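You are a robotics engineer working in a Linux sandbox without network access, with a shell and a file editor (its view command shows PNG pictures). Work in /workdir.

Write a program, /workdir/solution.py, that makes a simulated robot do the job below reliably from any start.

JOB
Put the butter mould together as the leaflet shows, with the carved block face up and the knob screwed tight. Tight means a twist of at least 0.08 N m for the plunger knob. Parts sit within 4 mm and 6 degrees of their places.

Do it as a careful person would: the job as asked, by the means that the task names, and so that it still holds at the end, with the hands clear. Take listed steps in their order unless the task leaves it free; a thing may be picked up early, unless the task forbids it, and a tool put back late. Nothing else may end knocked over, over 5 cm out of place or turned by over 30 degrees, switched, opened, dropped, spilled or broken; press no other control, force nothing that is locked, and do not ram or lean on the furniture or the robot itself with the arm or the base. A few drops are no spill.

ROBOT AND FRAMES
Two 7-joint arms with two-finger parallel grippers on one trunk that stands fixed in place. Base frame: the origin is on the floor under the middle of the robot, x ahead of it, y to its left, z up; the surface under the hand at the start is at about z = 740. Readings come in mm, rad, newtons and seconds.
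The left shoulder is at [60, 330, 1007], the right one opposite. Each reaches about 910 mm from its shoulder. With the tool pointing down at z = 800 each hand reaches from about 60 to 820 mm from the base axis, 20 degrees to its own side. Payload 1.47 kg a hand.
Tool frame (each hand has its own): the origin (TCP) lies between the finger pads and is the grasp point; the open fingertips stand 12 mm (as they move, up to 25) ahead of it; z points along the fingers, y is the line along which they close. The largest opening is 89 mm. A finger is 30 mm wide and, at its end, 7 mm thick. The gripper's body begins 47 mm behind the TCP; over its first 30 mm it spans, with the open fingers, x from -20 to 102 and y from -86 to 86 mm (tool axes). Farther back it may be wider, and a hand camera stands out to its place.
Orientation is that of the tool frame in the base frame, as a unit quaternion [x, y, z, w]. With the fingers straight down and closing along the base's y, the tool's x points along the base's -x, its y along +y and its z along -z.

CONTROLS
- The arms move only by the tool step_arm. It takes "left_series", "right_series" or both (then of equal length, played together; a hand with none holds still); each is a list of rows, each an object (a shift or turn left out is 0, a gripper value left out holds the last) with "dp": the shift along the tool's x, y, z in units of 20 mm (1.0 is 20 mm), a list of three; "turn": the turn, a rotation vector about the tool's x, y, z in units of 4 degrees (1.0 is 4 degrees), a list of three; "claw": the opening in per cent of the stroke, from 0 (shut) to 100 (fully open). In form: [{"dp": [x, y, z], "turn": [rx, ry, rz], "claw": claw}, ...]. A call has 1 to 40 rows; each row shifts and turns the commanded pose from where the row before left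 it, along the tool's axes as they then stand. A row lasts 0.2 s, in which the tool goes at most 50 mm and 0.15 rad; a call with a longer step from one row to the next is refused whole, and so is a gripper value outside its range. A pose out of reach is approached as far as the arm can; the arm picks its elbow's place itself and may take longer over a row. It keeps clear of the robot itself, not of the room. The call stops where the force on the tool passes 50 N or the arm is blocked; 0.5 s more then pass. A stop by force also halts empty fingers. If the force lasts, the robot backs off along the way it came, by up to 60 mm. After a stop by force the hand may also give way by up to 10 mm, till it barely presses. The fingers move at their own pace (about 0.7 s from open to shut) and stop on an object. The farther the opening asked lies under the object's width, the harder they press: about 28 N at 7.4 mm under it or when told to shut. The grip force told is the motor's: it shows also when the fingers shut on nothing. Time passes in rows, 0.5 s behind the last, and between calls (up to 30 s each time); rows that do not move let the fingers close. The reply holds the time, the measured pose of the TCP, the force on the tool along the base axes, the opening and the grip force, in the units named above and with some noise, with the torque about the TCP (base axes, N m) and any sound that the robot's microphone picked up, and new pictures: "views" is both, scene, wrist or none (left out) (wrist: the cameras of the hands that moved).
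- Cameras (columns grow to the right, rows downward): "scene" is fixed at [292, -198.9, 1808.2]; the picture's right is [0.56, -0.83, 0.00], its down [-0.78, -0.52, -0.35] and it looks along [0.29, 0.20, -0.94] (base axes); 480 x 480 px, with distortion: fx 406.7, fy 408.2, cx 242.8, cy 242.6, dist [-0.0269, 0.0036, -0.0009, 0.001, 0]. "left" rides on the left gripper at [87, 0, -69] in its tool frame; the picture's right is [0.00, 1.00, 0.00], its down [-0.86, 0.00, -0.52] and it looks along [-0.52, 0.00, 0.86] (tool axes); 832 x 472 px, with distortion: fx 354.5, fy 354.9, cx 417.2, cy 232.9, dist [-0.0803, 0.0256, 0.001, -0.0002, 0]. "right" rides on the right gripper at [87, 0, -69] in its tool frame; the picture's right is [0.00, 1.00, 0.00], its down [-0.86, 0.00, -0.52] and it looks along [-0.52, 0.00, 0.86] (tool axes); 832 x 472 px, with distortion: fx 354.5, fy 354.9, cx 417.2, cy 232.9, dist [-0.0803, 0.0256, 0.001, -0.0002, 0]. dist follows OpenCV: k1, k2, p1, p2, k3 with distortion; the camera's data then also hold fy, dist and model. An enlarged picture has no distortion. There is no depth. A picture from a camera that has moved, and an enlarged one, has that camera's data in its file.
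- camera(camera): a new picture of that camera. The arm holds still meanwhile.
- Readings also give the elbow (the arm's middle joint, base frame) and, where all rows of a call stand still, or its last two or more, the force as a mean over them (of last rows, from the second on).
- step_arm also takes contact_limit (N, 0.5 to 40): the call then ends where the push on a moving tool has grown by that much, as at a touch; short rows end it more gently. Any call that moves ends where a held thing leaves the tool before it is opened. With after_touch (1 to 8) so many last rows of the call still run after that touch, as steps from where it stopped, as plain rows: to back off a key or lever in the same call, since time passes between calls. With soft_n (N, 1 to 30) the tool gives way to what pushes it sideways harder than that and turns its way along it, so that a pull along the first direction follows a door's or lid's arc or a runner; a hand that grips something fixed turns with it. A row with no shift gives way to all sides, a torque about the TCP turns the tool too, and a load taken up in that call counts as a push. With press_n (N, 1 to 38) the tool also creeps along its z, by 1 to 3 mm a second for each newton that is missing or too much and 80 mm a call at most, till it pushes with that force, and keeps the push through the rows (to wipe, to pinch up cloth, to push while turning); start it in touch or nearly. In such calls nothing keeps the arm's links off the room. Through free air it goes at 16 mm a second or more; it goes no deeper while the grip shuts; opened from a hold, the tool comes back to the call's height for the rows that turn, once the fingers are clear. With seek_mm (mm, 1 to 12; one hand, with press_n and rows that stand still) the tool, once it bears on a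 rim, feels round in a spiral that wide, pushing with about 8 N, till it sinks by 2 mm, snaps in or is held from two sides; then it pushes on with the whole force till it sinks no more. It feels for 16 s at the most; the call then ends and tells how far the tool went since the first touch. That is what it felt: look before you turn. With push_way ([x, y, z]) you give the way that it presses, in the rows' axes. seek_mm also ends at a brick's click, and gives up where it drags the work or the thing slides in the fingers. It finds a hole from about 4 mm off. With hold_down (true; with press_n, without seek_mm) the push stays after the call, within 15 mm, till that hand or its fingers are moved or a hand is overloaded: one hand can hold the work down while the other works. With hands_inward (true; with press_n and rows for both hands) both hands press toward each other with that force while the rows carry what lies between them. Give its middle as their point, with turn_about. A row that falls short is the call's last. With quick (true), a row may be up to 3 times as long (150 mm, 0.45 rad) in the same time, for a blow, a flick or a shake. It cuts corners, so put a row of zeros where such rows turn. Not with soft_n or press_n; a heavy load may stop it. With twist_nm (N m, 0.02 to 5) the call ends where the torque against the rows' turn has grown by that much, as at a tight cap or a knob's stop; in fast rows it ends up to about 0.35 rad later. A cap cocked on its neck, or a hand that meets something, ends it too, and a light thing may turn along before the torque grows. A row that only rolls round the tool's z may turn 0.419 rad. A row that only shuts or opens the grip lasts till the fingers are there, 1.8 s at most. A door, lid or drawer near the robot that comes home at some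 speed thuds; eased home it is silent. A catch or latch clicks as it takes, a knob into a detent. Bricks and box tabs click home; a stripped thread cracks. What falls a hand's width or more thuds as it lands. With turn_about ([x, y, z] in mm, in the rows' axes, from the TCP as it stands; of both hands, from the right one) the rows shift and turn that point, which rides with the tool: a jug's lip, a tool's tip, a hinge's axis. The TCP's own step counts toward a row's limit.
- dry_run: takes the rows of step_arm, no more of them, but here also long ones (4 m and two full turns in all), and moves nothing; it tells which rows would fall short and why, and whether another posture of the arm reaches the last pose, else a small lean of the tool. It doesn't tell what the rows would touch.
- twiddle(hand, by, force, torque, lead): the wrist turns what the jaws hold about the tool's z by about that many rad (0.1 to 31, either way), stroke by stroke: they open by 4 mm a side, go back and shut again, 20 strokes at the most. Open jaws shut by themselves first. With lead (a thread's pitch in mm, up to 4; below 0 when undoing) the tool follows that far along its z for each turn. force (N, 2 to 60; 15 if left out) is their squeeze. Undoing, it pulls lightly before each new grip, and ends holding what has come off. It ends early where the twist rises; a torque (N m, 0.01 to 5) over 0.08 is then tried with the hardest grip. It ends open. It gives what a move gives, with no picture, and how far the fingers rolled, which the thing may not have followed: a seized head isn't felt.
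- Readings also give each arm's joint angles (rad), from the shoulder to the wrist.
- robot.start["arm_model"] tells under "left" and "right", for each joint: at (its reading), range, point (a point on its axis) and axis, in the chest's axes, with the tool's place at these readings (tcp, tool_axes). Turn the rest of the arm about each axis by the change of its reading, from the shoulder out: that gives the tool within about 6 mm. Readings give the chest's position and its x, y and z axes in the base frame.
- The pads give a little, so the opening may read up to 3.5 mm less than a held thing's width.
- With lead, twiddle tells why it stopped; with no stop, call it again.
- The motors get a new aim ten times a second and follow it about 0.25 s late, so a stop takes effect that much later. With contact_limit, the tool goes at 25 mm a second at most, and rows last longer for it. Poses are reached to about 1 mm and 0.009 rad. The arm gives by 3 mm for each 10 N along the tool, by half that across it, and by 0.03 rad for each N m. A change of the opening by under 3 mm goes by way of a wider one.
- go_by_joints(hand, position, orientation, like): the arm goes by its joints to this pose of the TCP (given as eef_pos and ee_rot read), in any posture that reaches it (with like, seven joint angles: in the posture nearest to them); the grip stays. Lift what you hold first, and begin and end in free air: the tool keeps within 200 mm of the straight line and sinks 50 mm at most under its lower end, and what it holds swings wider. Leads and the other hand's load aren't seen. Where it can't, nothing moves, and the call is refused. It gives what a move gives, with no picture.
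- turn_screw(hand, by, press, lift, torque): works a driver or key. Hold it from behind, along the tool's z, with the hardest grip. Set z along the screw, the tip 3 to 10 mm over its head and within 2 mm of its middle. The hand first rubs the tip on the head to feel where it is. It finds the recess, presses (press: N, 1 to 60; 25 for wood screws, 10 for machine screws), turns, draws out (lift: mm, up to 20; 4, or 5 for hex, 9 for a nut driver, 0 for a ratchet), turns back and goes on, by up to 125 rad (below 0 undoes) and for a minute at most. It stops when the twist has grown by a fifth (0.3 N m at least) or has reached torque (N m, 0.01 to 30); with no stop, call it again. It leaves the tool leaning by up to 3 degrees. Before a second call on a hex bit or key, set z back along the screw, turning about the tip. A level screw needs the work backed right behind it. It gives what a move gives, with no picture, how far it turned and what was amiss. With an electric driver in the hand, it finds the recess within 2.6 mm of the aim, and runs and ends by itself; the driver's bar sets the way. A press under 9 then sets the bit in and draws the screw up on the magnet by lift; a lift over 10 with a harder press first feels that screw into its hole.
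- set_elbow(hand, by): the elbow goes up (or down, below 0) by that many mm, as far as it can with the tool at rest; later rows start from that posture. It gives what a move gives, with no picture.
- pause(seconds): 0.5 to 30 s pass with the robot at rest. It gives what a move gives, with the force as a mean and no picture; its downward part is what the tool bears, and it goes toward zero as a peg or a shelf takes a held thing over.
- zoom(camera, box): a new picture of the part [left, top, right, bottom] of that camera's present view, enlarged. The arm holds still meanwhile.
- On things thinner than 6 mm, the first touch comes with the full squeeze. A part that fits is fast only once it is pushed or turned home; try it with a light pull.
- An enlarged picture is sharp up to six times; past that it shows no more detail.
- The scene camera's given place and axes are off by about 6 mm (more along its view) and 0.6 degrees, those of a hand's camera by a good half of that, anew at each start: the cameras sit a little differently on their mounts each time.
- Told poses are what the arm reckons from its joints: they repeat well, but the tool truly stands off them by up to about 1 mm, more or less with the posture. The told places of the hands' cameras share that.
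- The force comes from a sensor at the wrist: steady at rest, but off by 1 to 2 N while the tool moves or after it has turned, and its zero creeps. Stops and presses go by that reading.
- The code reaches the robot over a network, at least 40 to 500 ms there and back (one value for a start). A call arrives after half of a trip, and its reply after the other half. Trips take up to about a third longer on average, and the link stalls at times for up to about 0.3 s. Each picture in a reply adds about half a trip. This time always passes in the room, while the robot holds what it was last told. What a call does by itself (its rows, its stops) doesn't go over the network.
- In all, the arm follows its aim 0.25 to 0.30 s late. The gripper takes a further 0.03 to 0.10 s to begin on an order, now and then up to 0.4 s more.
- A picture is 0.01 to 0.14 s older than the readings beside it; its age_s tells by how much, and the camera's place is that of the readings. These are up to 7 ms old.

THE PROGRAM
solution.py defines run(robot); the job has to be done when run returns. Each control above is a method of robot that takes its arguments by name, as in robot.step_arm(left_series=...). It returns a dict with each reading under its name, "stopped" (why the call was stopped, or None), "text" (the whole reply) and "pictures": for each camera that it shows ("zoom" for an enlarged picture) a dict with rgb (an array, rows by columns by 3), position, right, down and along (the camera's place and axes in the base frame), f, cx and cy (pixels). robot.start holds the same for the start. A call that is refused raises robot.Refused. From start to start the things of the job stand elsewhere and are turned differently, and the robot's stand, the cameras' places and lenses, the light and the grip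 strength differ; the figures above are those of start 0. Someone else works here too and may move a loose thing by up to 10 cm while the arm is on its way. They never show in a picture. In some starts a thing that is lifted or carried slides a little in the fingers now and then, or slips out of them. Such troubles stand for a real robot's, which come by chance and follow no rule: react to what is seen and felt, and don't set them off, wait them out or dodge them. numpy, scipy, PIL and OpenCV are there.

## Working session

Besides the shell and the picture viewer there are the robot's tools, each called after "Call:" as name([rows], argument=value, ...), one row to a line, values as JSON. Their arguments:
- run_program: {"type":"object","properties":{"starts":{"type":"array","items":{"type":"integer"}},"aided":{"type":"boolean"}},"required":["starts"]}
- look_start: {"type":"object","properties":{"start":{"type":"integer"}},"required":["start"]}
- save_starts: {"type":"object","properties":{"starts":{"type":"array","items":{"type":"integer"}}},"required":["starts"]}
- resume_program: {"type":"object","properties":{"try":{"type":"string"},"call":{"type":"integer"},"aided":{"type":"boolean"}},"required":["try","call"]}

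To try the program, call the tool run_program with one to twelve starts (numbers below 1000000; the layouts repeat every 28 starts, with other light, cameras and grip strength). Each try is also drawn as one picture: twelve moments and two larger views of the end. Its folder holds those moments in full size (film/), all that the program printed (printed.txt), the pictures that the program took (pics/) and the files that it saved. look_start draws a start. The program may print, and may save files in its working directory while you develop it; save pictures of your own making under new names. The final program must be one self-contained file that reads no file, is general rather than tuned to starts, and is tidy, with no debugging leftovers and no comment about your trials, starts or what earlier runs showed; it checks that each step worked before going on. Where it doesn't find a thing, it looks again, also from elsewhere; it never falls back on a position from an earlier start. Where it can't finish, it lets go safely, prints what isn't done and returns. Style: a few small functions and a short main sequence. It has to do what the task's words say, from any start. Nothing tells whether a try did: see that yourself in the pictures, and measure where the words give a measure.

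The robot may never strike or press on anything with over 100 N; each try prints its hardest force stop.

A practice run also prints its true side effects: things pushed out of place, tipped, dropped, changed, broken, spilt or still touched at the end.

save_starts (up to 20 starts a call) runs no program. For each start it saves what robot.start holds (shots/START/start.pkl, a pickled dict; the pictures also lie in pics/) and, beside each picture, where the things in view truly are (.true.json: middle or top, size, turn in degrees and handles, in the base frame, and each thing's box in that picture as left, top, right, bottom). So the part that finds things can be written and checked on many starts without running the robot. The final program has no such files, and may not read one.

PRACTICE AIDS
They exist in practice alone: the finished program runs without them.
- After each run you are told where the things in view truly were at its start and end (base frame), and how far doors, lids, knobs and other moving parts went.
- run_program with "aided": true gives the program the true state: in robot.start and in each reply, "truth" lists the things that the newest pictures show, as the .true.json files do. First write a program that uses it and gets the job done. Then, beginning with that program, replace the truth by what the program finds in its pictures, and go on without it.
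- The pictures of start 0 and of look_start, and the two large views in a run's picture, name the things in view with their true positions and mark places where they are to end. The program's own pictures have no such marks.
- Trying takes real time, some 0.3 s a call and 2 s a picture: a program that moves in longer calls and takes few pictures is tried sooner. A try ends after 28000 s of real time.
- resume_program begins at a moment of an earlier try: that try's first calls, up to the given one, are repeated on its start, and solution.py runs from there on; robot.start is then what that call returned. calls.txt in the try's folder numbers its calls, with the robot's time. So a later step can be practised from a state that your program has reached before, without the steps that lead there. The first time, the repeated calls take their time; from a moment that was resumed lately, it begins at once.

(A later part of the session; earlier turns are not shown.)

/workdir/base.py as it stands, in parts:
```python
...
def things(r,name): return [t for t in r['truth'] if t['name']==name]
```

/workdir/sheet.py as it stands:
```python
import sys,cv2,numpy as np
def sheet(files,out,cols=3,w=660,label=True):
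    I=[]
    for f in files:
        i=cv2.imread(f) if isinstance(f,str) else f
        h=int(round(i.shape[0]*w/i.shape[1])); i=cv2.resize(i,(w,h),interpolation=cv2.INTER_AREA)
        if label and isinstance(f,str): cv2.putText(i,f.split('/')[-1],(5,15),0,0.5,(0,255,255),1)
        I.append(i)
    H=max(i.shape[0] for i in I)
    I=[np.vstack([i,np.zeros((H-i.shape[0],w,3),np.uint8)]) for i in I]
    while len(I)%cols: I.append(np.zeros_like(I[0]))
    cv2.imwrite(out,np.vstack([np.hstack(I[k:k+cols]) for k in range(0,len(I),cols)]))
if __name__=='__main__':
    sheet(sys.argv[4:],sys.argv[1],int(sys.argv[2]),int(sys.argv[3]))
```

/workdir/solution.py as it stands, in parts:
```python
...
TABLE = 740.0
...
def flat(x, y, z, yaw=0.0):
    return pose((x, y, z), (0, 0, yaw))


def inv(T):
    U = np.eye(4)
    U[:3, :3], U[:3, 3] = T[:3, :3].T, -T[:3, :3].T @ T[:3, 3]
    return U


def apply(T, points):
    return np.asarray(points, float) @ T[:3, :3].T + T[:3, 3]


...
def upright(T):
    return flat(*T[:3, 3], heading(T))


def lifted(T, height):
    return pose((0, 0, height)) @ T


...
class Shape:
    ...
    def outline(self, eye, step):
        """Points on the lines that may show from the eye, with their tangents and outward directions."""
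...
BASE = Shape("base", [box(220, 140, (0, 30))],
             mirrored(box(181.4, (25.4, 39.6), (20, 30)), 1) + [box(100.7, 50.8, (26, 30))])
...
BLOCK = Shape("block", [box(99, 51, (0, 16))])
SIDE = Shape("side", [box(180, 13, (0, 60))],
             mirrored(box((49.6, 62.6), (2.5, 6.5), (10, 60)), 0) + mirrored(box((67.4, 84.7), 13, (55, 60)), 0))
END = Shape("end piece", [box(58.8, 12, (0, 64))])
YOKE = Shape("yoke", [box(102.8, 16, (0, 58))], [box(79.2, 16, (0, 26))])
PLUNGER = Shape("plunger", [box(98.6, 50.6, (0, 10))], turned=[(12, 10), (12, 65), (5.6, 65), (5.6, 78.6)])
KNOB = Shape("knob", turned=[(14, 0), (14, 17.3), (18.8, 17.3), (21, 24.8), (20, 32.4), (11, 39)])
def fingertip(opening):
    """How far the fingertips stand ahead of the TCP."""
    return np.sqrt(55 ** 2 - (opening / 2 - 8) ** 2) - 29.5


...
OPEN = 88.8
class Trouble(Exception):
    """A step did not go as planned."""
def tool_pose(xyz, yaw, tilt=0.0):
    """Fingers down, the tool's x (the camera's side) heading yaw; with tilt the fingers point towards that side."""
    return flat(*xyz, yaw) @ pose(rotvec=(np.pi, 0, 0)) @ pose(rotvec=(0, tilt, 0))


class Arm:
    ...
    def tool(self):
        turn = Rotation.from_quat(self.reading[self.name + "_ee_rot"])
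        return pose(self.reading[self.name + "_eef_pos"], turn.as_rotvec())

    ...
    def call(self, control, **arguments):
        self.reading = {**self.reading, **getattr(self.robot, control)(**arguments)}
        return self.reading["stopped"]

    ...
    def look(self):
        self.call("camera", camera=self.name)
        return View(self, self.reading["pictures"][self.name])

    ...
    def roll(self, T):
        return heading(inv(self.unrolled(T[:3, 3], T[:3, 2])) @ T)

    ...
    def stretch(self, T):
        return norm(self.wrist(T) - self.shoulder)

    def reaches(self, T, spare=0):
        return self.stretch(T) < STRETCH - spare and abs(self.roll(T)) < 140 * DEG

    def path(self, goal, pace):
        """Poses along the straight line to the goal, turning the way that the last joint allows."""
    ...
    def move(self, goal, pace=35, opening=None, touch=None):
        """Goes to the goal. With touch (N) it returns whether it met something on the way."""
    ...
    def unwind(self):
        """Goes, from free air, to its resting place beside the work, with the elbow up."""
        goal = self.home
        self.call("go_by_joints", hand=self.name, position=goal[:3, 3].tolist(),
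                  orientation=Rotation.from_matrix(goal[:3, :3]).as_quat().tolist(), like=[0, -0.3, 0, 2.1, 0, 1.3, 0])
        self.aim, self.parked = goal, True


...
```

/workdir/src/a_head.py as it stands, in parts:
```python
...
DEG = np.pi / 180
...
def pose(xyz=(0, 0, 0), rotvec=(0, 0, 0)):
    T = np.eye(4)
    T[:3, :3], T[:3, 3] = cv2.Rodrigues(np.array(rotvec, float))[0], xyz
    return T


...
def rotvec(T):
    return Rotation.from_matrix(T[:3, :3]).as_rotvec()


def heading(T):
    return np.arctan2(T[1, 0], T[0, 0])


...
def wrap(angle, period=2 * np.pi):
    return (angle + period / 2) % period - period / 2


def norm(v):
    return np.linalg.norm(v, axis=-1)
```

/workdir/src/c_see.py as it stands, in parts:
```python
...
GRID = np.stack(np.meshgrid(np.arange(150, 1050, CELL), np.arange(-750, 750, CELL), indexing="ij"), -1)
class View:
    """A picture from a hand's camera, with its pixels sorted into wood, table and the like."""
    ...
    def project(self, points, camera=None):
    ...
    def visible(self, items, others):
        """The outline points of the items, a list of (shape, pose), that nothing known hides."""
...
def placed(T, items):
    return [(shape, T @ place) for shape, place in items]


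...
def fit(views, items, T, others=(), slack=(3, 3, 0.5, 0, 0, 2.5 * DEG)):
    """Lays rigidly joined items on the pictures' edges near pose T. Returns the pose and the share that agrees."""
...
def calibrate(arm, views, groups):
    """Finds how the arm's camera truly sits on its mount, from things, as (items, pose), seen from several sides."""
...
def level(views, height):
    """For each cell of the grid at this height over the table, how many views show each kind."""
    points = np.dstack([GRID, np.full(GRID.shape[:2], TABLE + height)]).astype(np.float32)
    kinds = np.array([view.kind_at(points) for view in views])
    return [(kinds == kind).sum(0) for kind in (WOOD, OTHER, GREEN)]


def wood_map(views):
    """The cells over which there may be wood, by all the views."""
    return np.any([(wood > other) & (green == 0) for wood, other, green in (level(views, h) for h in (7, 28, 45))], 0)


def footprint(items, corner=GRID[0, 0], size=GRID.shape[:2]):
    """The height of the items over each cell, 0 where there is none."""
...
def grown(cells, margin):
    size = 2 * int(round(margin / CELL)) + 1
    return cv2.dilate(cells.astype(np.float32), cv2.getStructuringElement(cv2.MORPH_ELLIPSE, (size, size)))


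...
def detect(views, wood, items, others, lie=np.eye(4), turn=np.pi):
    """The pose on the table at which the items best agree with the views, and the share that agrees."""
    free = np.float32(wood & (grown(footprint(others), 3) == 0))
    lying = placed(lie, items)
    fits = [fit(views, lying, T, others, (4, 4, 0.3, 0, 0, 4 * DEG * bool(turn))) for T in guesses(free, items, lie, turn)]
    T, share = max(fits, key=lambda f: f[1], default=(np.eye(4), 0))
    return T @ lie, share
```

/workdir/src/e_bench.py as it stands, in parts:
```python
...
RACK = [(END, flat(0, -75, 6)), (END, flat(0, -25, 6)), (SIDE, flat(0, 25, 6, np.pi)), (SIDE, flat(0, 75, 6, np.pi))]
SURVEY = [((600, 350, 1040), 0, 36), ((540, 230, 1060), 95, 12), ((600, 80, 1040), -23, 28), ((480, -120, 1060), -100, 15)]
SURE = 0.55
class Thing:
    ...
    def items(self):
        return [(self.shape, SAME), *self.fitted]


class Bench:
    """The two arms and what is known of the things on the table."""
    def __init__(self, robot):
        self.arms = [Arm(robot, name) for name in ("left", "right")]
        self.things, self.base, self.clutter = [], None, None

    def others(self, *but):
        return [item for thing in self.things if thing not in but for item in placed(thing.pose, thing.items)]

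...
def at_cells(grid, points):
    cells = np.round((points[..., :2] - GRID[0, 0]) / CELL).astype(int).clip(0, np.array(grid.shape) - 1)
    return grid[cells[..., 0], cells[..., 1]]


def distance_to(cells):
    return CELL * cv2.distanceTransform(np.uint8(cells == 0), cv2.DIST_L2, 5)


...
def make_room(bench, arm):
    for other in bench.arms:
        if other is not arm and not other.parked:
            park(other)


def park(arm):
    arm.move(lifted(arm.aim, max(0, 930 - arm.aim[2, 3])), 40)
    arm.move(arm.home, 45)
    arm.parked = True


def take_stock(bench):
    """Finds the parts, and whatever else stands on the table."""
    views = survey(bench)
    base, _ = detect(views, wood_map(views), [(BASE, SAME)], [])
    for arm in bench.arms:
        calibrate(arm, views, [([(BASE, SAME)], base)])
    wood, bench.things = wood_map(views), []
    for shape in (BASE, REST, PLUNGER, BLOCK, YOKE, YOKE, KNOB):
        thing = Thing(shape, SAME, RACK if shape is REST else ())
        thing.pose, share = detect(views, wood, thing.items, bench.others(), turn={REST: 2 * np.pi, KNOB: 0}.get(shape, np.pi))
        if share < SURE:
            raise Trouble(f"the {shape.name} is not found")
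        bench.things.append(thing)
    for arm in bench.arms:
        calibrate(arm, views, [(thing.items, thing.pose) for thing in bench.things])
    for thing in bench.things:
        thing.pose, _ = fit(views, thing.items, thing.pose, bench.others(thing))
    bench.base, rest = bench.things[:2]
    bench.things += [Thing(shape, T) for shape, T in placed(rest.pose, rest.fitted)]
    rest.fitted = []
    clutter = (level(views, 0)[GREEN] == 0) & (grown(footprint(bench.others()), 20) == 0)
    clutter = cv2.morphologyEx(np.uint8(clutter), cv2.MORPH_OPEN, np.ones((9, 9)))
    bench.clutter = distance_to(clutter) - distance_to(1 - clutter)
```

```bash
cd /workdir; cat > dev.py <<'E'
import pickle,glob,time,json,sys,os
os.environ['OMP_NUM_THREADS']='1'
for f in sorted(glob.glob('src/*.py')): exec(compile(open(f).read(),f,'exec'))
from sheet import sheet
np.set_printoptions(precision=2,suppress=True,linewidth=200)
class FR:
    def __init__(s,n=0): s.start=pickle.load(open(f'shots/{n}/start.pkl','rb'))
def mkview(arm,r):
    arm.reading=r
    return View(arm,r['pictures'][arm.name])
def draw(view,items,others=(),scale=2):
    im=cv2.resize(view.lens['rgb'][:,:,::-1],None,fx=scale,fy=scale,interpolation=cv2.INTER_CUBIC)
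    P=view.visible(items,others)[0]
    for u,v in (view.project(P)+0.5)*scale-0.5: cv2.circle(im,(int(round(u)),int(round(v))),1,(0,0,255),-1)
    return im
def mnt(a): return np.r_[a.mount[:3,3],rotvec(a.mount)/DEG]
E
cat > t2.py <<'E'
exec(open('dev.py').read())
ims=[]
for f in sys.argv[1:]:
    t0=time.time()
    S=pickle.load(open(f+'/survey.pkl','rb')); b=Bench(FR()); arms={a.name:a for a in b.arms}
    truth={(t['name'],tuple(t['centre'])):t for n,r in S for t in r['truth']}
    V=[mkview(arms[n],r) for n,r in S]
    survey=lambda bench:V
    take_stock(b); out=[]
    for th in b.things:
        t=min([t for t in truth.values() if th.shape.name in t['name']],key=lambda t:norm(np.array(t['centre'][:2])-th.pose[:2,3]))
        out.append(f"{th.shape.name} {norm(th.pose[:2,3]-t['centre'][:2]):.1f} {th.pose[2,3]-740:.1f} {wrap(heading(th.pose)-t['yaw']*DEG,np.pi)/DEG:.1f}")
    print(f[5:],f'{time.time()-t0:.0f}s',' | '.join(out[:7]))
    for a in b.arms: print('   ',mnt(a))
    for k in range(2):
        for a in b.arms: calibrate(a,V,[(t.items,t.pose) for t in b.things]); print('   again',mnt(a))
        for t in b.things: t.pose,_=fit(V,t.items,t.pose,b.others(t))
    im=np.dstack([(b.clutter<0)*120,footprint(b.others())*3,(b.clutter<0)*(-b.clutter).clip(0,255)]).astype(np.uint8)[::-1,::-1]
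    ims.append(np.ascontiguousarray(im))
    print([ (t['name'],t['centre'],t['yaw']) for t in truth.values() if t['name'] in('leaflet','cup','bowl') or 'leaf' in t['name']])
sheet(ims,'v/a.png',2,600)
sheet([v.lens['rgb'][:,:,::-1] for v in V],'v/b.png',4,416)
E
OMP_NUM_THREADS=1 python3 t2.py runs/012_start{9,15,22,18}
```

```text
012_start9 19s base 1.1 -1.5 0.1 | rest 1.6 -0.9 -0.6 | plunger 0.5 1.9 0.2 | block 0.7 -0.4 -0.2 | yoke 1.0 -1.2 -0.5 | yoke 0.7 0.1 -0.1 | knob 0.6 -0.6 -42.0
    [ 1.76 -0.78  0.88  0.07 -0.23  0.47]
    [ 0.11  7.11 -5.16  0.19 -0.24  0.22]
   again [ 1.71 -0.76  1.6   0.1  -0.21  0.51]
   again [-0.15  6.79 -4.55  0.17 -0.22  0.18]
   again [ 1.76 -0.67  2.27  0.13 -0.21  0.55]
   again [-0.43  6.82 -4.03  0.2  -0.19  0.15]
[('leaflet', [915.0, 52.0, 873.0], -87.0)]
012_start15 20s base 1.1 -1.2 0.0 | rest 1.7 -0.3 -0.2 | plunger 2.1 2.0 -0.4 | block 1.4 -0.1 -0.0 | yoke 1.5 -1.2 0.2 | yoke 1.9 -1.0 0.4 | knob 1.4 -0.7 34.0
    [ 3.2  -0.1   0.45 -0.23 -0.09 -0.33]
    [ 1.25  3.    6.22 -0.12  0.5  -0.47]
   again [ 3.34  0.02  0.84 -0.2  -0.1  -0.33]
   again [ 0.91  2.95  6.63 -0.13  0.56 -0.46]
   again [ 3.55  0.16  1.18 -0.17 -0.12 -0.32]
   again [ 0.65  3.17  7.   -0.08  0.58 -0.5 ]
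[('leaflet', [961.0, 71.0, 873.0], -94.0)]
012_start22 22s base 0.1 0.3 -0.1 | rest 0.3 0.3 -0.3 | plunger 1.8 2.1 -0.3 | block 0.7 1.4 -0.3 | yoke 0.5 1.4 0.2 | yoke 0.5 0.2 1.7 | knob 0.9 1.2 -18.0
    [4.28 3.63 2.51 0.1  0.03 0.01]
    [ 4.97 -1.69 -5.3   0.02 -0.16  0.12]
   again [4.2  3.37 2.58 0.07 0.04 0.02]
   again [ 4.9  -1.95 -5.21 -0.03 -0.15  0.16]
   again [4.12 3.38 2.7  0.07 0.05 0.02]
   again [ 4.59 -2.04 -5.29 -0.04 -0.12  0.18]
[]
012_start18 26s base 0.8 1.3 0.2 | rest 2.1 0.2 0.0 | plunger 1.7 2.6 -0.4 | block 0.8 -0.0 -0.5 | yoke 2.5 0.5 -0.6 | yoke 2.4 0.3 -0.2 | knob 1.4 -0.0 -89.0
    [-0.38  2.47 -1.42  0.08 -0.03  0.42]
    [-1.68 -0.9   2.87 -0.26 -0.13 -0.05]
   again [-0.52  2.61 -1.5   0.07 -0.01  0.36]
   again [-1.65 -0.59  2.8  -0.24 -0.14 -0.03]
   again [-0.58  2.98 -1.94  0.12 -0.01  0.37]
   again [-1.66 -0.42  2.55 -0.23 -0.13 -0.02]
[('leaflet', [904.0, 131.0, 873.0], -97.0)]
```

View /workdir/v/a.png

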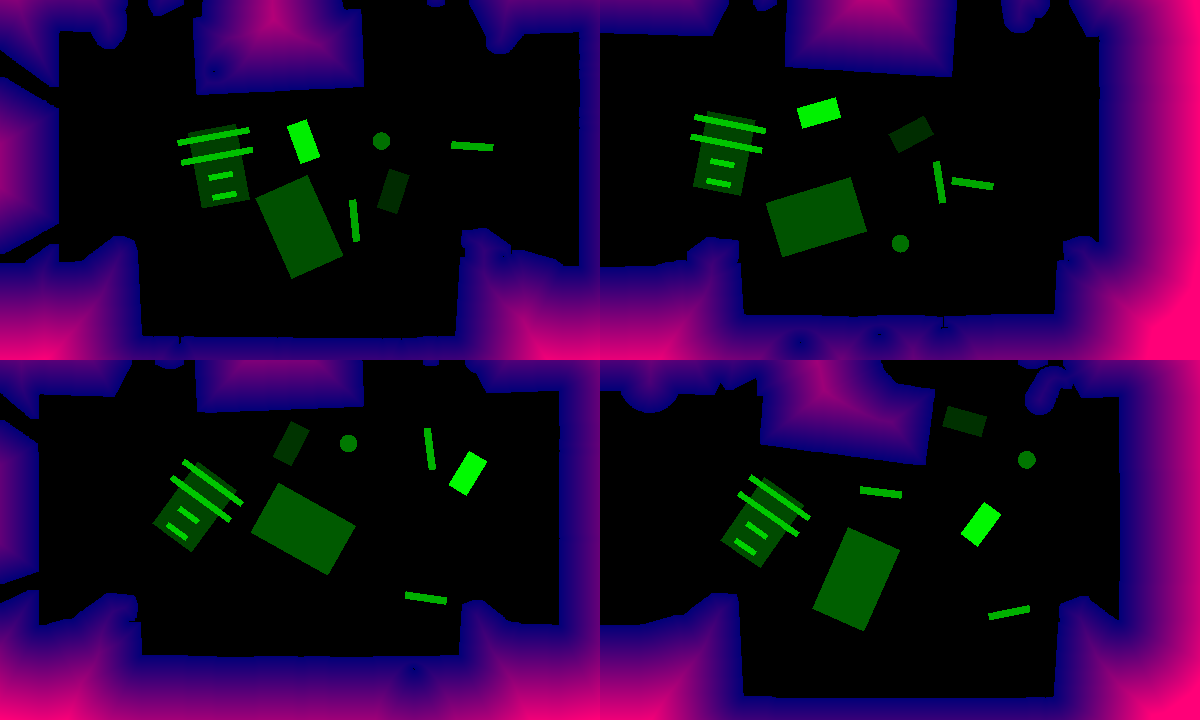

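View /workdir/v/b.png

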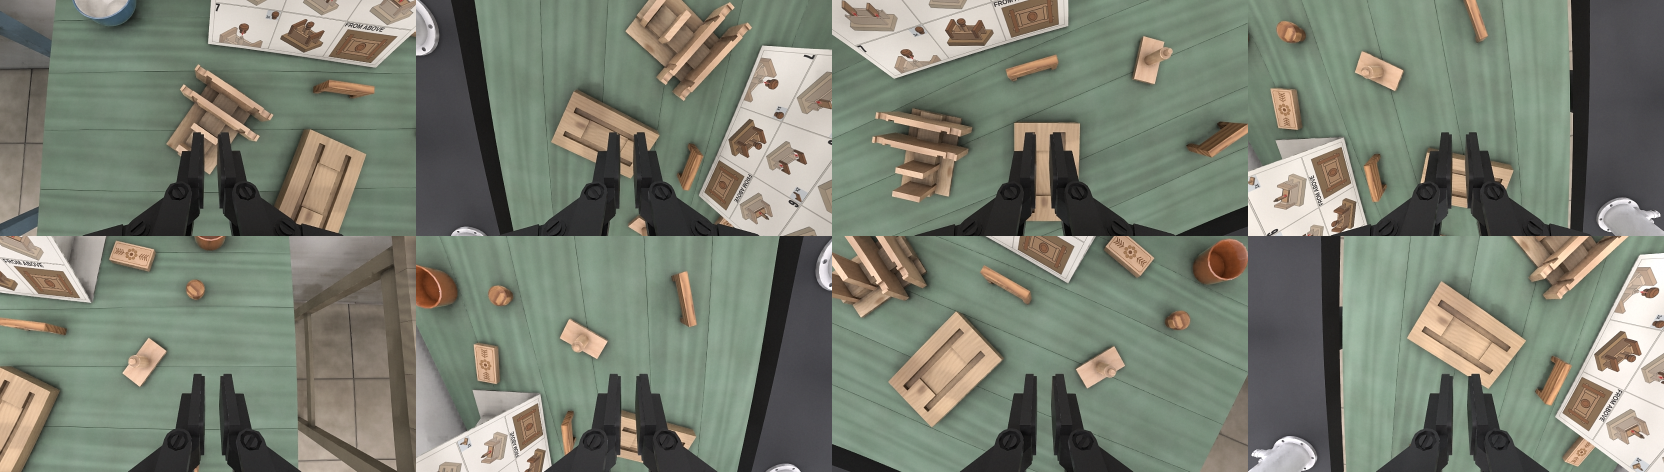

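```bash
cd /workdir; python3 - <<'E'
s=open('src/e_bench.py').read()
s=s.replace("((540, 230, 1060), 95, 12)","((510, 310, 1060), 95, 12)")
s=s.replace("thing.pose, _ = fit(views, thing.items, thing.pose, bench.others(thing))","thing.pose, _ = fit(views, thing.items, thing.pose, bench.others(thing), (3, 3, 0, 0, 0, 2 * DEG))")
i=s.index("    clutter = (level(")
s=s[:i]+'''    wood, other, green = level(views, 0)
    unknown = (green == 0) & (grown(footprint(bench.others()), 20) == 0)
    bench.unknown, bench.clutter = (distance_to(cv2.morphologyEx(np.uint8(cells), cv2.MORPH_OPEN, np.ones((9, 9))))
                                    for cells in (unknown, unknown & (wood + other > 0)))


def refind(bench, arm, thing):
    """Looks round for a thing that is no longer where it was."""
    print(f"looking for the {thing.shape.name} again")
    views = []
    for yaw in (-60, 60, 0):
        views.append(look_at(bench, arm, thing.pose[:3, 3], yaw * DEG))
        if len(views) > 1:
            T, share = detect(views, wood_map(views), thing.items, bench.others(thing), turn=np.pi)
            if share > SURE:
                thing.pose = T
                return
    raise Trouble(f"the {thing.shape.name} is not found")


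def look_at(bench, arm, point, yaw):
    """A picture of a place on the table from well above it."""
    out = (point - arm.shoulder)[:2]
    yaw += np.arctan2(out[1], out[0])
    spot = arm.shoulder[:2] + out * np.clip(norm(out) - 60, 400, 620) / norm(out)
    arm.move(lifted(arm.aim, max(0, 900 - arm.aim[2, 3])))
    arm.move(tool_pose((*spot, 980), yaw, 20 * DEG), 40)
    return arm.look()


'''
s=s.replace("self.things, self.base, self.clutter = [], None, None","self.things, self.base, self.unknown, self.clutter = [], None, None, None")
open('src/e_bench.py','w').write(s)
s=open('src/c_see.py').read()
s=s.replace("(4, 4, 0.3, 0, 0, 4 * DEG * bool(turn))","(4, 4, 0, 0, 0, 4 * DEG * bool(turn))")
open('src/c_see.py','w').write(s)
E
cat > src/f_hand.py <<'E'
# ---------------------------------------------------------------- handling

# Width between the pads, height of the grip on the part, how far the fingertips go past it, spare opening.
GRASP = {BASE: (50.8, 26, 3.5, 7), BLOCK: (51, 10, 6, 16), SIDE: (13, 46, 14, 16), END: (12, 50, 14, 16),
         YOKE: (16, 52.5, 5.5, 18), PLUNGER: (24, 52, 12, 18), KNOB: (42, 25, 13, 18)}
ROUND = PLUNGER, KNOB


def grip_pose(shape, yaw, tilt=0.0, shift=0.0):
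    """The tool's pose in the frame of the part that it grips."""
    width, height, past, _ = GRASP[shape]
    T = tool_pose((shift, 0, height), yaw, tilt) @ pose((0, 0, past - fingertip(width)))
    return lifted(T, max(0, 3 - apply(T, (-16, 0, fingertip(width)))[2]))


@functools.lru_cache
def hand_points(opening):
    """Points on the underside of the fingers, the gripper's body and the camera, in the tool frame."""
    tip, y, span = fingertip(opening), opening / 2, 45 + opening / 2
    layers = [(-16, 16, y, y + 8, tip), (-9, 9, y, y + 13, tip - 10), (-17, 17, y, y + 22, tip - 38),
              (-22, 22, 0, span, -45), (22, 104, 0, 45, -45), (-45, 104, 0, span, -80), (-50, 104, 0, 50, -130)]
    return np.array([(x, side * y, z) for x0, x1, y0, y1, z in layers for side in (-1, 1)
                     for x in np.linspace(x0, x1, 2 + int(x1 - x0) // 12) for y in np.linspace(y0, y1, 2 + int(y1 - y0) // 12)])


def is_clear(bench, heights, T, opening):
    """Whether the hand at T keeps off the table and all that stands on it."""
    points = apply(T, hand_points(round(opening)))
    under = at_cells(heights, points)
    return (points[:, 2] - TABLE > under + np.where(under > 0, 4, 1)).all() and at_cells(bench.clutter, points).min() > 0


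def travel(bench, arm, goal, opening=None):
    """Up, across just over what stands on the way, and down to the goal."""
    make_room(bench, arm)
    points = hand_points(round(max(arm.opening, opening or 0)))
    if arm.part:
        points = np.vstack([points, apply(arm.hold, arm.part.shape.outline(np.array([300, 0, 300]), 8)[0])])
    heights = grown(bench.heights(arm.part), 10)
    swept = [apply(T, points) - (0, 0, T[2, 3]) for T in arm.path(goal, 12)]
    safe = TABLE + 10 + max((at_cells(heights, p) - p[:, 2]).max() for p in swept)
    if arm.aim[2, 3] < safe - 1:
        arm.move(lifted(arm.aim, safe - arm.aim[2, 3]), 20)
    arm.move(lifted(goal, max(0, safe - goal[2, 3])), 30 if arm.part else 45, opening)
    if goal[2, 3] < safe:
        arm.move(goal, 15)


def refit_hold(bench, arm, view):
    """Measures how the part sits in the fingers; returns the share of its outline that agrees."""
    shape = arm.part.shape
    spin, nod = (2 * DEG if shape in kinds else 0.15 * DEG for kinds in (ROUND, [KNOB]))
    T, share = fit([view], [(shape, arm.hold)], view.tool, bench.others(arm.part), (2.5, 0.7, 2, nod, 1.5 * DEG, spin))
    arm.hold = inv(view.tool) @ T @ arm.hold
    arm.part.pose = view.tool @ arm.hold
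    return share


def pick(bench, arm, part, grip):
    """Looks at the part from close by, and grips it."""
    width, _, _, spare = GRASP[part.shape]
    askew = 0 if part.shape in ROUND else abs(wrap(heading(grip), np.pi))
    opening = min(OPEN, width / np.cos(askew) + 36 * np.tan(askew) + spare)
    back = pose((0, 0, -45))
    travel(bench, arm, part.pose @ grip @ back, opening)
    T, share = fit([arm.look()], part.items, part.pose, bench.others(part), (3, 3, 0.3, 0, 0, 2.5 * DEG))
    if share < SURE:
        refind(bench, arm, part)
        raise Trouble(f"the {part.shape.name} has been moved")
    part.pose = flat(*T[:2, 3], part.pose[2, 3], heading(T))
    goal = part.pose @ grip
    arm.move(goal @ back)
    if arm.move(goal, 5, touch=6):
        arm.move(goal @ back, 15)
        raise Trouble(f"the fingers met something on their way to the {part.shape.name}")
    arm.grip(width - 9)
    if abs(arm.opening - width + 1.5) > 3.5:
        arm.grip(opening)
        arm.move(goal @ back, 15)
        raise Trouble(f"the fingers did not get the {part.shape.name}")
    arm.part, arm.hold = part, inv(arm.tool) @ part.pose @ flat(0, 0, 0, wrap(heading(grip), np.pi) if askew else 0)


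def release(arm, spare=8):
    """Lets go of the part, and draws the hand back."""
    arm.part.pose = upright(arm.tool @ arm.hold)
    arm.grip(GRASP[arm.part.shape][0] + spare)
    arm.part = None
    arm.move(arm.aim @ pose((0, 0, -45)), 10)


def free_spots(bench, part):
    """Places for a part that keep it clear of all else, the nearest first."""
    radius = norm(part.shape.points[:, :2]).max()
    room = np.minimum(distance_to(footprint(bench.others(part))), bench.unknown)[::8, ::8]
    spots, room = GRID[::8, ::8][room > radius + 20], room[room > radius + 20]
    return spots[np.argsort(norm(spots - part.pose[:2, 3]) - 2 * room.clip(max=radius + 60))]


def shift_part(bench, part, wanted):
    """Sets a part down at a free spot that passes the wanted test. A far part is taken with the hand aslant."""
    heights, plans = bench.heights(part), []
    width, spare = GRASP[part.shape][0], GRASP[part.shape][3]
    askews = np.arange(-90, 90, 15) if part.shape in ROUND else np.arange(-40, 41, 10)
    for arm, askew, flip, tilt in itertools.product(bench.arms, askews, (0, 180), range(0, 51, 5)):
        grip = grip_pose(part.shape, (askew + flip) * DEG, tilt * DEG)
        T = part.pose @ grip
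        if arm.reaches(T, 4) and arm.reaches(lifted(T, 40)) and is_clear(bench, heights, T, width + spare):
            plans.append((tilt + abs(askew) * (part.shape not in ROUND) + 5 * abs(arm.roll(T)), arm, grip))
    for _, arm, grip in sorted(plans, key=lambda plan: plan[0])[:20]:
        for spot in free_spots(bench, part):
            goal = flat(*spot, TABLE, heading(part.pose))
            if (wanted(goal) and 380 < norm(spot - arm.shoulder[:2]) < 640 and arm.reaches(goal @ grip)
                    and is_clear(bench, heights, goal @ grip, width + spare)):
                pick(bench, arm, part, grip)
                down = pose(goal[:3, 3] - part.pose[:3, 3] * (1, 1, 0) - (0, 0, part.pose[2, 3])) @ arm.aim
                travel(bench, arm, lifted(down, 10))
                arm.move(lifted(down, -2), 2, touch=4)
                release(arm, spare)
                part.pose[2, 3] = TABLE
                return
    raise Trouble(f"the {part.shape.name} is out of reach")


E
cat > src/g_job.py <<'E'
# ---------------------------------------------------------------- the mould

# The places of each kind of part in the base's frame, and how far over its place a part begins to go in.
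PLACES = {BLOCK: [flat(0, 0, 26)], SIDE: [flat(0, -32.5, 20), flat(0, 32.5, 20, np.pi)],
          END: [flat(x, 0, 30, np.pi / 2) for x in (-56, 56)], YOKE: [flat(x, 0, 49, np.pi / 2) for x in (-76, 76)],
          PLUNGER: [flat(0, 0, 42)], KNOB: [flat(0, 0, 107)]}
ENTRY = {BLOCK: 4, SIDE: 22, END: 50, YOKE: 31, PLUNGER: 52, KNOB: 13.6}
HOVER = {BLOCK: 14, SIDE: 8, END: 10, YOKE: 18, PLUNGER: 14, KNOB: 28}


def base_moves(bench):
    """Ways to slide the base, the best first, as (goal, grip, arm, the loose parts in the way)."""
    base = bench.base
    start = np.r_[base.pose[:2, 3], heading(base.pose)]
    goals = np.array([start] + [(x, y, start[2] + turn * DEG) for x in range(340, 641, 20) for y in range(-120, 121, 20)
                                for turn in range(-90, 91, 15)])

    def trace(poses, points):
        cos, sin = np.cos(poses[..., 2:]), np.sin(poses[..., 2:])
        return poses[..., None, :2] + np.stack([cos * points[:, 0] - sin * points[:, 1], sin * points[:, 0] + cos * points[:, 1]], -1)

    used = trace(goals, np.array([(76, 0), (-76, 0), (0, 33), (0, -33)]))
    reach = np.max([norm(used - arm.shoulder[:2]).max(1) for arm in bench.arms], 0)
    cost = reach.clip(600) + 0.2 * norm(goals - start) + 10 * abs(goals - start)[:, 2] + 30 * (np.arange(len(goals)) > 0)
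    rim = BASE.outline(np.array([300, 0, 300]), 12)[0]
    swept = trace(start + np.linspace(0, 1, 14)[:, None, None] * (goals - start), rim[rim[:, 2] == 0])
    loose = [thing for thing in bench.things if thing.shape in (BLOCK, YOKE, PLUNGER, KNOB)]

    def meets(distance):
        gaps = at_cells(distance, swept).min(2)
        return (gaps < np.minimum(gaps[0] - 2, 15)).any(0)

    blocked = np.array([meets(distance_to(footprint(placed(thing.pose, thing.items)))) for thing in loose])
    barred = meets(np.minimum(bench.unknown, distance_to(footprint(bench.others(base, *loose))))) | (reach > 680)
    heights = bench.heights(base)
    for k in np.argsort(cost + 150 * blocked.sum(0) + 1e4 * barred)[:(~barred).sum()]:
        goal = flat(*goals[k, :2], TABLE, goals[k, 2])
        for arm, shift, yaw in itertools.product(bench.arms, (-70, 70), (0, np.pi)):
            grip = grip_pose(BASE, yaw, shift=shift)
            if (all(arm.reaches(lifted(T @ grip, 45), 4) and norm((T @ grip)[:2, 3] - arm.shoulder[:2]) > 330 for T in (base.pose, goal))
                    and abs(arm.roll(goal @ grip) - arm.roll(base.pose @ grip)) < np.pi):
                return goal, grip, arm, [thing for thing, hit in zip(loose, blocked[:, k]) if hit], swept[:, k], k == 0
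    raise Trouble("there is no room for the base within reach of both hands")


def place_base(bench):
    """Slides the base to where both hands reach all of it."""
    base = bench.base
    while True:
        goal, grip, arm, in_way, swept, done = base_moves(bench)
        if done:
            return
        if not in_way:
            break
        lane = cv2.convexHull(np.float32(swept.reshape(-1, 2)))
        shift_part(bench, in_way[0], lambda T: cv2.pointPolygonTest(lane, tuple(T[:2, 3]), True) < -85)
    pick(bench, arm, base, grip)
    arm.move(goal @ inv(base.pose) @ arm.aim, 8)
    release(arm, GRASP[BASE][3])
    base.pose, _ = fit([arm.look()], base.items, goal, bench.others(base), (3, 3, 0, 0, 0, 2 * DEG))


def open_places(bench, shape):
    """The places still open for this kind of part, in each way round that it may sit."""
    taken = [T[:3, 3] for kind, T in bench.base.fitted if kind is shape]
    turns = {SIDE: [0], KNOB: np.arange(0, 2 * np.pi, np.pi / 12)}.get(shape, [0, np.pi])
    return [T @ flat(0, 0, 0, turn) for T in PLACES[shape] for turn in turns if all(norm(T[:3, 3] - t) > 20 for t in taken)]


def choose(bench, part):
    """The arm, grip and place that take the part upright into the mould, if there are any."""
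    shape, plans, heights = part.shape, [], bench.heights(part)
    yaws = np.arange(0, 2 * np.pi, np.pi / 12 if shape in ROUND else np.pi)
    for arm, yaw in itertools.product(bench.arms, yaws):
        grip = grip_pose(shape, yaw)
        start = part.pose @ grip
        if not (arm.reaches(lifted(start, 70)) and is_clear(bench, heights, start, GRASP[shape][0] + GRASP[shape][3])):
            continue
        for place in open_places(bench, shape):
            end = lifted(bench.base.pose @ place @ grip, ENTRY[shape] + HOVER[shape])
            if arm.reaches(end) and is_clear(bench, 0 * heights, end, GRASP[shape][0]):
                across = abs(np.sin(2 * yaw)) * (shape is PLUNGER)
                plans.append((arm.roll(start) ** 2 + arm.roll(end) ** 2 + across + max(arm.stretch(start), arm.stretch(end)) / 50,
                              arm, grip, place))
    return min(plans, key=lambda plan: plan[0], default=[None])[1:]


def sight(bench, arm, place):
    """From one picture of both the held part and the mould, the tool's pose that puts the part in its place."""
    base, view = bench.base, arm.look()
    if refit_hold(bench, arm, view) < 0.4:
        raise Trouble(f"the {arm.part.shape.name} is not seen in the hand")
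    T, share = fit([view], base.items, base.pose, bench.others(base), (2, 2, 1, 0.15 * DEG, 0.15 * DEG, 0.8 * DEG))
    if share < SURE:
        raise Trouble("the mould is not where it was")
    base.pose = flat(*T[:2, 3], TABLE, heading(T))
    return upright(T @ place) @ inv(arm.hold)


def line_up(arm, goal):
    """Nudges the hand until the held part stands just as it would with the tool at the goal."""
    corners = apply(arm.hold, arm.part.shape.points[arm.part.shape.points[:, 2] == 0])
    arm.move(goal, 5)
    for _ in range(5):
        if norm((apply(goal, corners) - apply(arm.tool, corners))[:, :2]).max() < 0.35:
            return
        off = inv(arm.tool) @ goal
        arm.move(arm.aim @ pose(0.6 * off[:3, 3], 0.6 * rotvec(off)), 5)


def insert(bench, arm, place):
    """Lowers the held part into its place, feeling its way."""
    part, entry = arm.part, ENTRY[arm.part.shape]
    travel(bench, arm, lifted(bench.base.pose @ place @ inv(arm.hold), entry + HOVER[part.shape]))
    for attempt in range(4):
        goal = sight(bench, arm, place)
        line_up(arm, lifted(goal, entry + 2))
        arm.move(lifted(arm.aim, -entry - 4), 2, touch=7)
        short = arm.tool[2, 3] - goal[2, 3]
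        print(f"{part.shape.name}: {short:.1f} mm over its place")
        if short < 2:
            return
        arm.move(lifted(goal, entry + HOVER[part.shape]), 6)
    raise Trouble(f"the {part.shape.name} does not go in")


def screw(bench, arm, place):
    """Sets the held knob on the plunger's thread, and turns it tight."""
    entry = ENTRY[KNOB]
    travel(bench, arm, lifted(bench.base.pose @ place @ inv(arm.hold), entry + HOVER[KNOB]))
    goal = sight(bench, arm, place)
    line_up(arm, lifted(goal, entry + 2))
    arm.move(lifted(arm.aim, -entry - 4), 1, touch=4)
    print("knob met at", arm.tool[2, 3] - goal[2, 3])
    for _ in range(3):
        arm.call("twiddle", hand=arm.name, by=20, force=15, torque=0.15, lead=2)
        print(arm.reading["text"][:400], arm.tool[2, 3] - goal[2, 3])
        if arm.tool[2, 3] - goal[2, 3] < 2:
            break
    arm.aim = arm.tool


def fit_part(bench, shape):
    """Takes a part of this kind, and puts it in its place."""
    part = next(thing for thing in bench.things if thing.shape is shape)
    if not choose(bench, part):
        shift_part(bench, part, lambda T: True)
    arm, grip, place = choose(bench, part)
    pick(bench, arm, part, grip)
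    refit_hold(bench, arm, arm.look())
    (screw if shape is KNOB else insert)(bench, arm, place)
    release(arm)
    bench.things.remove(part)
    bench.base.fitted.append((shape, place))


def run(robot):
    bench = Bench(robot)
    for arm in bench.arms:
        arm.unwind()
    take_stock(bench)
    place_base(bench)
    for shape in (BLOCK, SIDE, SIDE, END, END, YOKE, YOKE, PLUNGER, KNOB):
        fit_part(bench, shape)
    for arm in bench.arms:
        park(arm)
E
cat > dbg.py <<'E'


# ======== development wrapper
import pickle, time, sys, traceback
np.set_printoptions(precision=2, suppress=True, linewidth=200)
_run, _call, _fit, _look = run, Arm.call, fit, Arm.look
LOG = open('log.txt', 'w'); T0 = time.time(); REC = []; N = [0]
def log(*a): print(*a, file=LOG, flush=True)
_print = print
def print(*a): _print(*a); log('>>', *a)
def stack(): return '/'.join(f.name for f in traceback.extract_stack()[:-2] if f.name not in ('run', '<module>', 'step', 'call', '_c', '<lambda>') and 'solution' in f.filename)
def _c(self, control, **kw):
    r = _call(self, control, **kw); R = self.reading; N[0] += 1
    if control != 'camera':
        n = len(kw.get(self.name + '_series', []))
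        log(N[0], f"{R['time_s']:.0f}s/{time.time()-T0:.0f}", self.name[0], stack(), n, self.tool[:3, 3], 'F', np.round(R[self.name + '_force'], 1), 'M', np.round(R[self.name + '_wrist_torque'], 2), 'w', self.opening, (r or '')[:90], R.get('sound', ''))
    return r
def _l(self):
    v = _look(self); v.no = N[0]
    REC.append((N[0], self.name, {k: x for k, x in self.reading.items()}, self.mount, self.part and self.part.shape.name, self.hold)); return v
FITS = []
def _f(views, items, T, others=(), *a):
    U, share = _fit(views, items, T, others, *a)
    st = stack()
    if 'take_stock' not in st and 'detect' not in st:
        d = inv(T) @ U
        log('   fit', st.split('/')[-1], views[0].no, items[0][0].name, f'{share:.2f}', d[:3, 3], rotvec(d) / DEG)
        FITS.append((views[0].no, [(s.name, P) for s, P in items], T, U, [(s.name, P) for s, P in others], a))
    return U, share
Arm.call, Arm.look, fit = _c, _l, _f
def run(robot):
    try: _run(robot)
    except Exception: _print(traceback.format_exc()[-900:])
    pickle.dump((REC, FITS), open('rec.pkl', 'wb'))
    _print(f'real {time.time()-T0:.0f} cpu {time.process_time():.0f}')
E
cat > mk.sh <<'E'
#!/bin/bash
cd /workdir; if [ "$1" = final ]; then cat src/*.py > solution.py; else cat src/*.py dbg.py > solution.py; fi; python3 -c "import ast;ast.parse(open('solution.py').read())"; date
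E
chmod +x mk.sh; ./mk.sh
cat > t3.py <<'E'
exec(open('dev.py').read())
for f in sys.argv[1:]:
    S=pickle.load(open(f+'/survey.pkl','rb')); b=Bench(FR()); arms={a.name:a for a in b.arms}
    V=[mkview(arms[n],r) for n,r in S]
    survey=lambda bench:V
    take_stock(b); t0=time.time()
    g=base_moves(b); print(f,b.base.pose[:2,3],g[0][:2,3],(heading(g[0])-heading(b.base.pose))/DEG,g[2].name,[t.shape.name for t in g[3]],g[5],time.time()-t0)
    b.base.pose=g[0]
    for t in b.things[2:]:
        c=choose(b,t); print('  ',t.shape.name,c and c[0].name,end='')
    print(time.time()-t0)
E
OMP_NUM_THREADS=1 python3 t3.py runs/012_start{9,15,22,18}
```

```text
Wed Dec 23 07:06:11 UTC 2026
runs/012_start9 [481.3    0.67] [481.3    0.67] 0.0 left [] True 0.65616774559021
   plunger []   block right   yoke right   yoke right   knob right   end piece left   end piece left   side left   side left1.0221526622772217
runs/012_start15 [505.83 207.47] [400. 120.] 60.00000000000001 left [] False 0.5686187744140625
   plunger []   block []   yoke []   yoke right   knob left   end piece left   end piece left   side left   side left0.8658678531646729
runs/012_start22 [625.89  -8.96] [500. -20.] 14.999999999999995 left [] False 0.5364522933959961
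   plunger []   block []   yoke right   yoke []   knob []   end piece left   end piece left   side left   side left0.5846221446990967
runs/012_start18 [500.16 108.33] [460.  60.] 0.0 left [] False 0.6488749980926514
   plunger right   block []   yoke right   yoke []   knob []   end piece left   end piece left   side left   side left0.7519071102142334
```

Call:
run_program(starts=[9], aided=true)

```text
start 9: the program ran to its end; ended at 4 s after 1 calls; force stops 0; side effects: none; picture: runs/013_start9/film.png
truly, at the start (base frame, mm): mould base middle [481.0, -1.0, 755.0], turned -156.0 degrees; carved block middle [569.0, -234.0, 748.0], turned -18.0 degrees; long side middle [657.0, 206.0, 776.0], turned 101.0 degrees; end piece middle [559.0, 187.0, 778.0], turned -79.0 degrees; mould yoke middle [498.0, -138.0, 769.0], turned 6.0 degrees; long side middle [706.0, 215.0, 776.0], turned 101.0 degrees; end piece middle [608.0, 197.0, 778.0], turned -79.0 degrees; mould yoke middle [682.0, -432.0, 769.0], turned 86.0 degrees; butter plunger middle [694.0, -10.0, 779.0], turned 20.0 degrees; plunger knob middle [695.0, -205.0, 759.0], turned 42.0 degrees; drying rest middle [632.0, 201.0, 752.0], turned -79.0 degrees
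truly, at the end (base frame, mm): mould base middle [481.0, -1.0, 755.0], turned -156.0 degrees; carved block middle [569.0, -234.0, 748.0], turned -18.0 degrees; long side middle [657.0, 206.0, 776.0], turned 101.0 degrees; end piece middle [559.0, 187.0, 778.0], turned -79.0 degrees; mould yoke middle [498.0, -138.0, 769.0], turned 6.0 degrees; long side middle [706.0, 215.0, 776.0], turned 101.0 degrees; end piece middle [608.0, 197.0, 778.0], turned -79.0 degrees; mould yoke middle [682.0, -432.0, 769.0], turned 86.0 degrees; butter plunger middle [694.0, -10.0, 779.0], turned 20.0 degrees; plunger knob middle [695.0, -205.0, 759.0], turned 42.0 degrees; drying rest middle [632.0, 201.0, 752.0], turned -79.0 degrees
().tolist(), like=[0, -0.3, 0, 2.1, 0, 1.3, 0])
              ^^^^^^^^^^^^^^^^^^^^^^^^^^^^^^^^^^^^^^^^^^^^^^^^^^^^^^^^^^^^^^^^^^^^^^^^^^^^^^^^^^^^^^^^^^^^^^^^^^^^^
  File "solution.py", line 940, in _c
    log(N[0], f"{R['time_s']:.0f}s/{time.time()-T0:.0f}", self.name[0], stack(), n, self.tool[:3, 3], 'F', np.round(R[self.name + '_force'], 1), 'M', np.round(R[self.name + '_wrist_torque'], 2), 'w', self.opening, (r or '')[:90], R.get('sound', ''))
    ~~~^^^^^^^^^^^^^^^^^^^^^^^^^^^^^^^^^^^^^^^^^^^^^^^^^^^^^^^^^^^^^^^^^^^^^^^^^^^^^^^^^^^^^^^^^^^^^^^^^^^^^^^^^^^^^^^^^^^^^^^^^^^^^^^^^^^^^^^^^^^^^^^^^^^^^^^^^^^^^^^^^^^^^^^^^^^^^^^^^^^^^^^^^^^^^^^^^^^^^^^^^^^^^^^^^^^^^^^^^^^^^^^^^^^^^^^^^^^^^^^^^^
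  File "solution.py", line 932, in log
    def log(*a): print(*a, file=LOG, flush=True)
                 ~~~~~^^^^^^^^^^^^^^^^^^^^^^^^^^
TypeError: print() got an unexpected keyword argument 'file'

real 3 cpu 1
```

```bash
cd /workdir; python3 - <<'E'
s=open('dbg.py').read()
s=s.replace("def log(*a): print(*a, file=LOG, flush=True)\n_print = print\n","_print = print\ndef log(*a): _print(*a, file=LOG, flush=True)\n")
s=s.replace("traceback.format_exc()[-900:]","''.join(l for l in traceback.format_exc().splitlines(True) if l.strip(' ^~\\n'))[-700:]")
open('dbg.py','w').write(s)
E
./mk.sh
```

```text
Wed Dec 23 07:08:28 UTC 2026
```

Call:
run_program(starts=[9], aided=true)

```text
start 9: the program ran to its end; ended at 156 s after 79 calls; force stops 0; side effects: bm side1 is still touched; picture: runs/014_start9/film.png
truly, at the start (base frame, mm): mould base middle [481.0, -1.0, 755.0], turned -156.0 degrees; carved block middle [569.0, -234.0, 748.0], turned -18.0 degrees; long side middle [657.0, 206.0, 776.0], turned 101.0 degrees; end piece middle [559.0, 187.0, 778.0], turned -79.0 degrees; mould yoke middle [498.0, -138.0, 769.0], turned 6.0 degrees; long side middle [706.0, 215.0, 776.0], turned 101.0 degrees; end piece middle [608.0, 197.0, 778.0], turned -79.0 degrees; mould yoke middle [682.0, -432.0, 769.0], turned 86.0 degrees; butter plunger middle [694.0, -10.0, 779.0], turned 20.0 degrees; plunger knob middle [695.0, -205.0, 759.0], turned 42.0 degrees; drying rest middle [632.0, 201.0, 752.0], turned -79.0 degrees
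truly, at the end (base frame, mm): mould base middle [481.0, -1.0, 755.0], turned -156.0 degrees; carved block middle [482.0, -1.0, 774.0], turned 24.0 degrees; long side middle [469.0, 29.0, 818.0], turned -155.0 degrees; end piece middle [557.0, 187.0, 778.0], turned -80.0 degrees; mould yoke middle [498.0, -138.0, 769.0], turned 6.0 degrees; long side middle [705.0, 214.0, 776.0], turned 100.0 degrees; end piece middle [607.0, 196.0, 778.0], turned -80.0 degrees; mould yoke middle [682.0, -432.0, 769.0], turned 86.0 degrees; butter plunger middle [694.0, -10.0, 779.0], turned 20.0 degrees; plunger knob middle [695.0, -205.0, 759.0], turned 42.0 degrees; drying rest middle [631.0, 201.0, 752.0], turned -80.0 degrees; leaflet middle [915.0, 52.0, 873.0], turned -87.0 degrees
block: 1.3 mm over its place
side: 7.8 mm over its place
side: 6.5 mm over its place
side: 7.0 mm over its place
side: 7.0 mm over its place
Traceback (most recent call last):
  File "solution.py", line 956, in run
    try: _run(robot)
  File "solution.py", line 922, in run
    fit_part(bench, shape)
  File "solution.py", line 909, in fit_part
    (screw if shape is KNOB else insert)(bench, arm, place)
  File "solution.py", line 882, in insert
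    raise Trouble(f"the {part.shape.name} does not go in")
<run_path>.Trouble: the side does not go in

real 233 cpu 25
```

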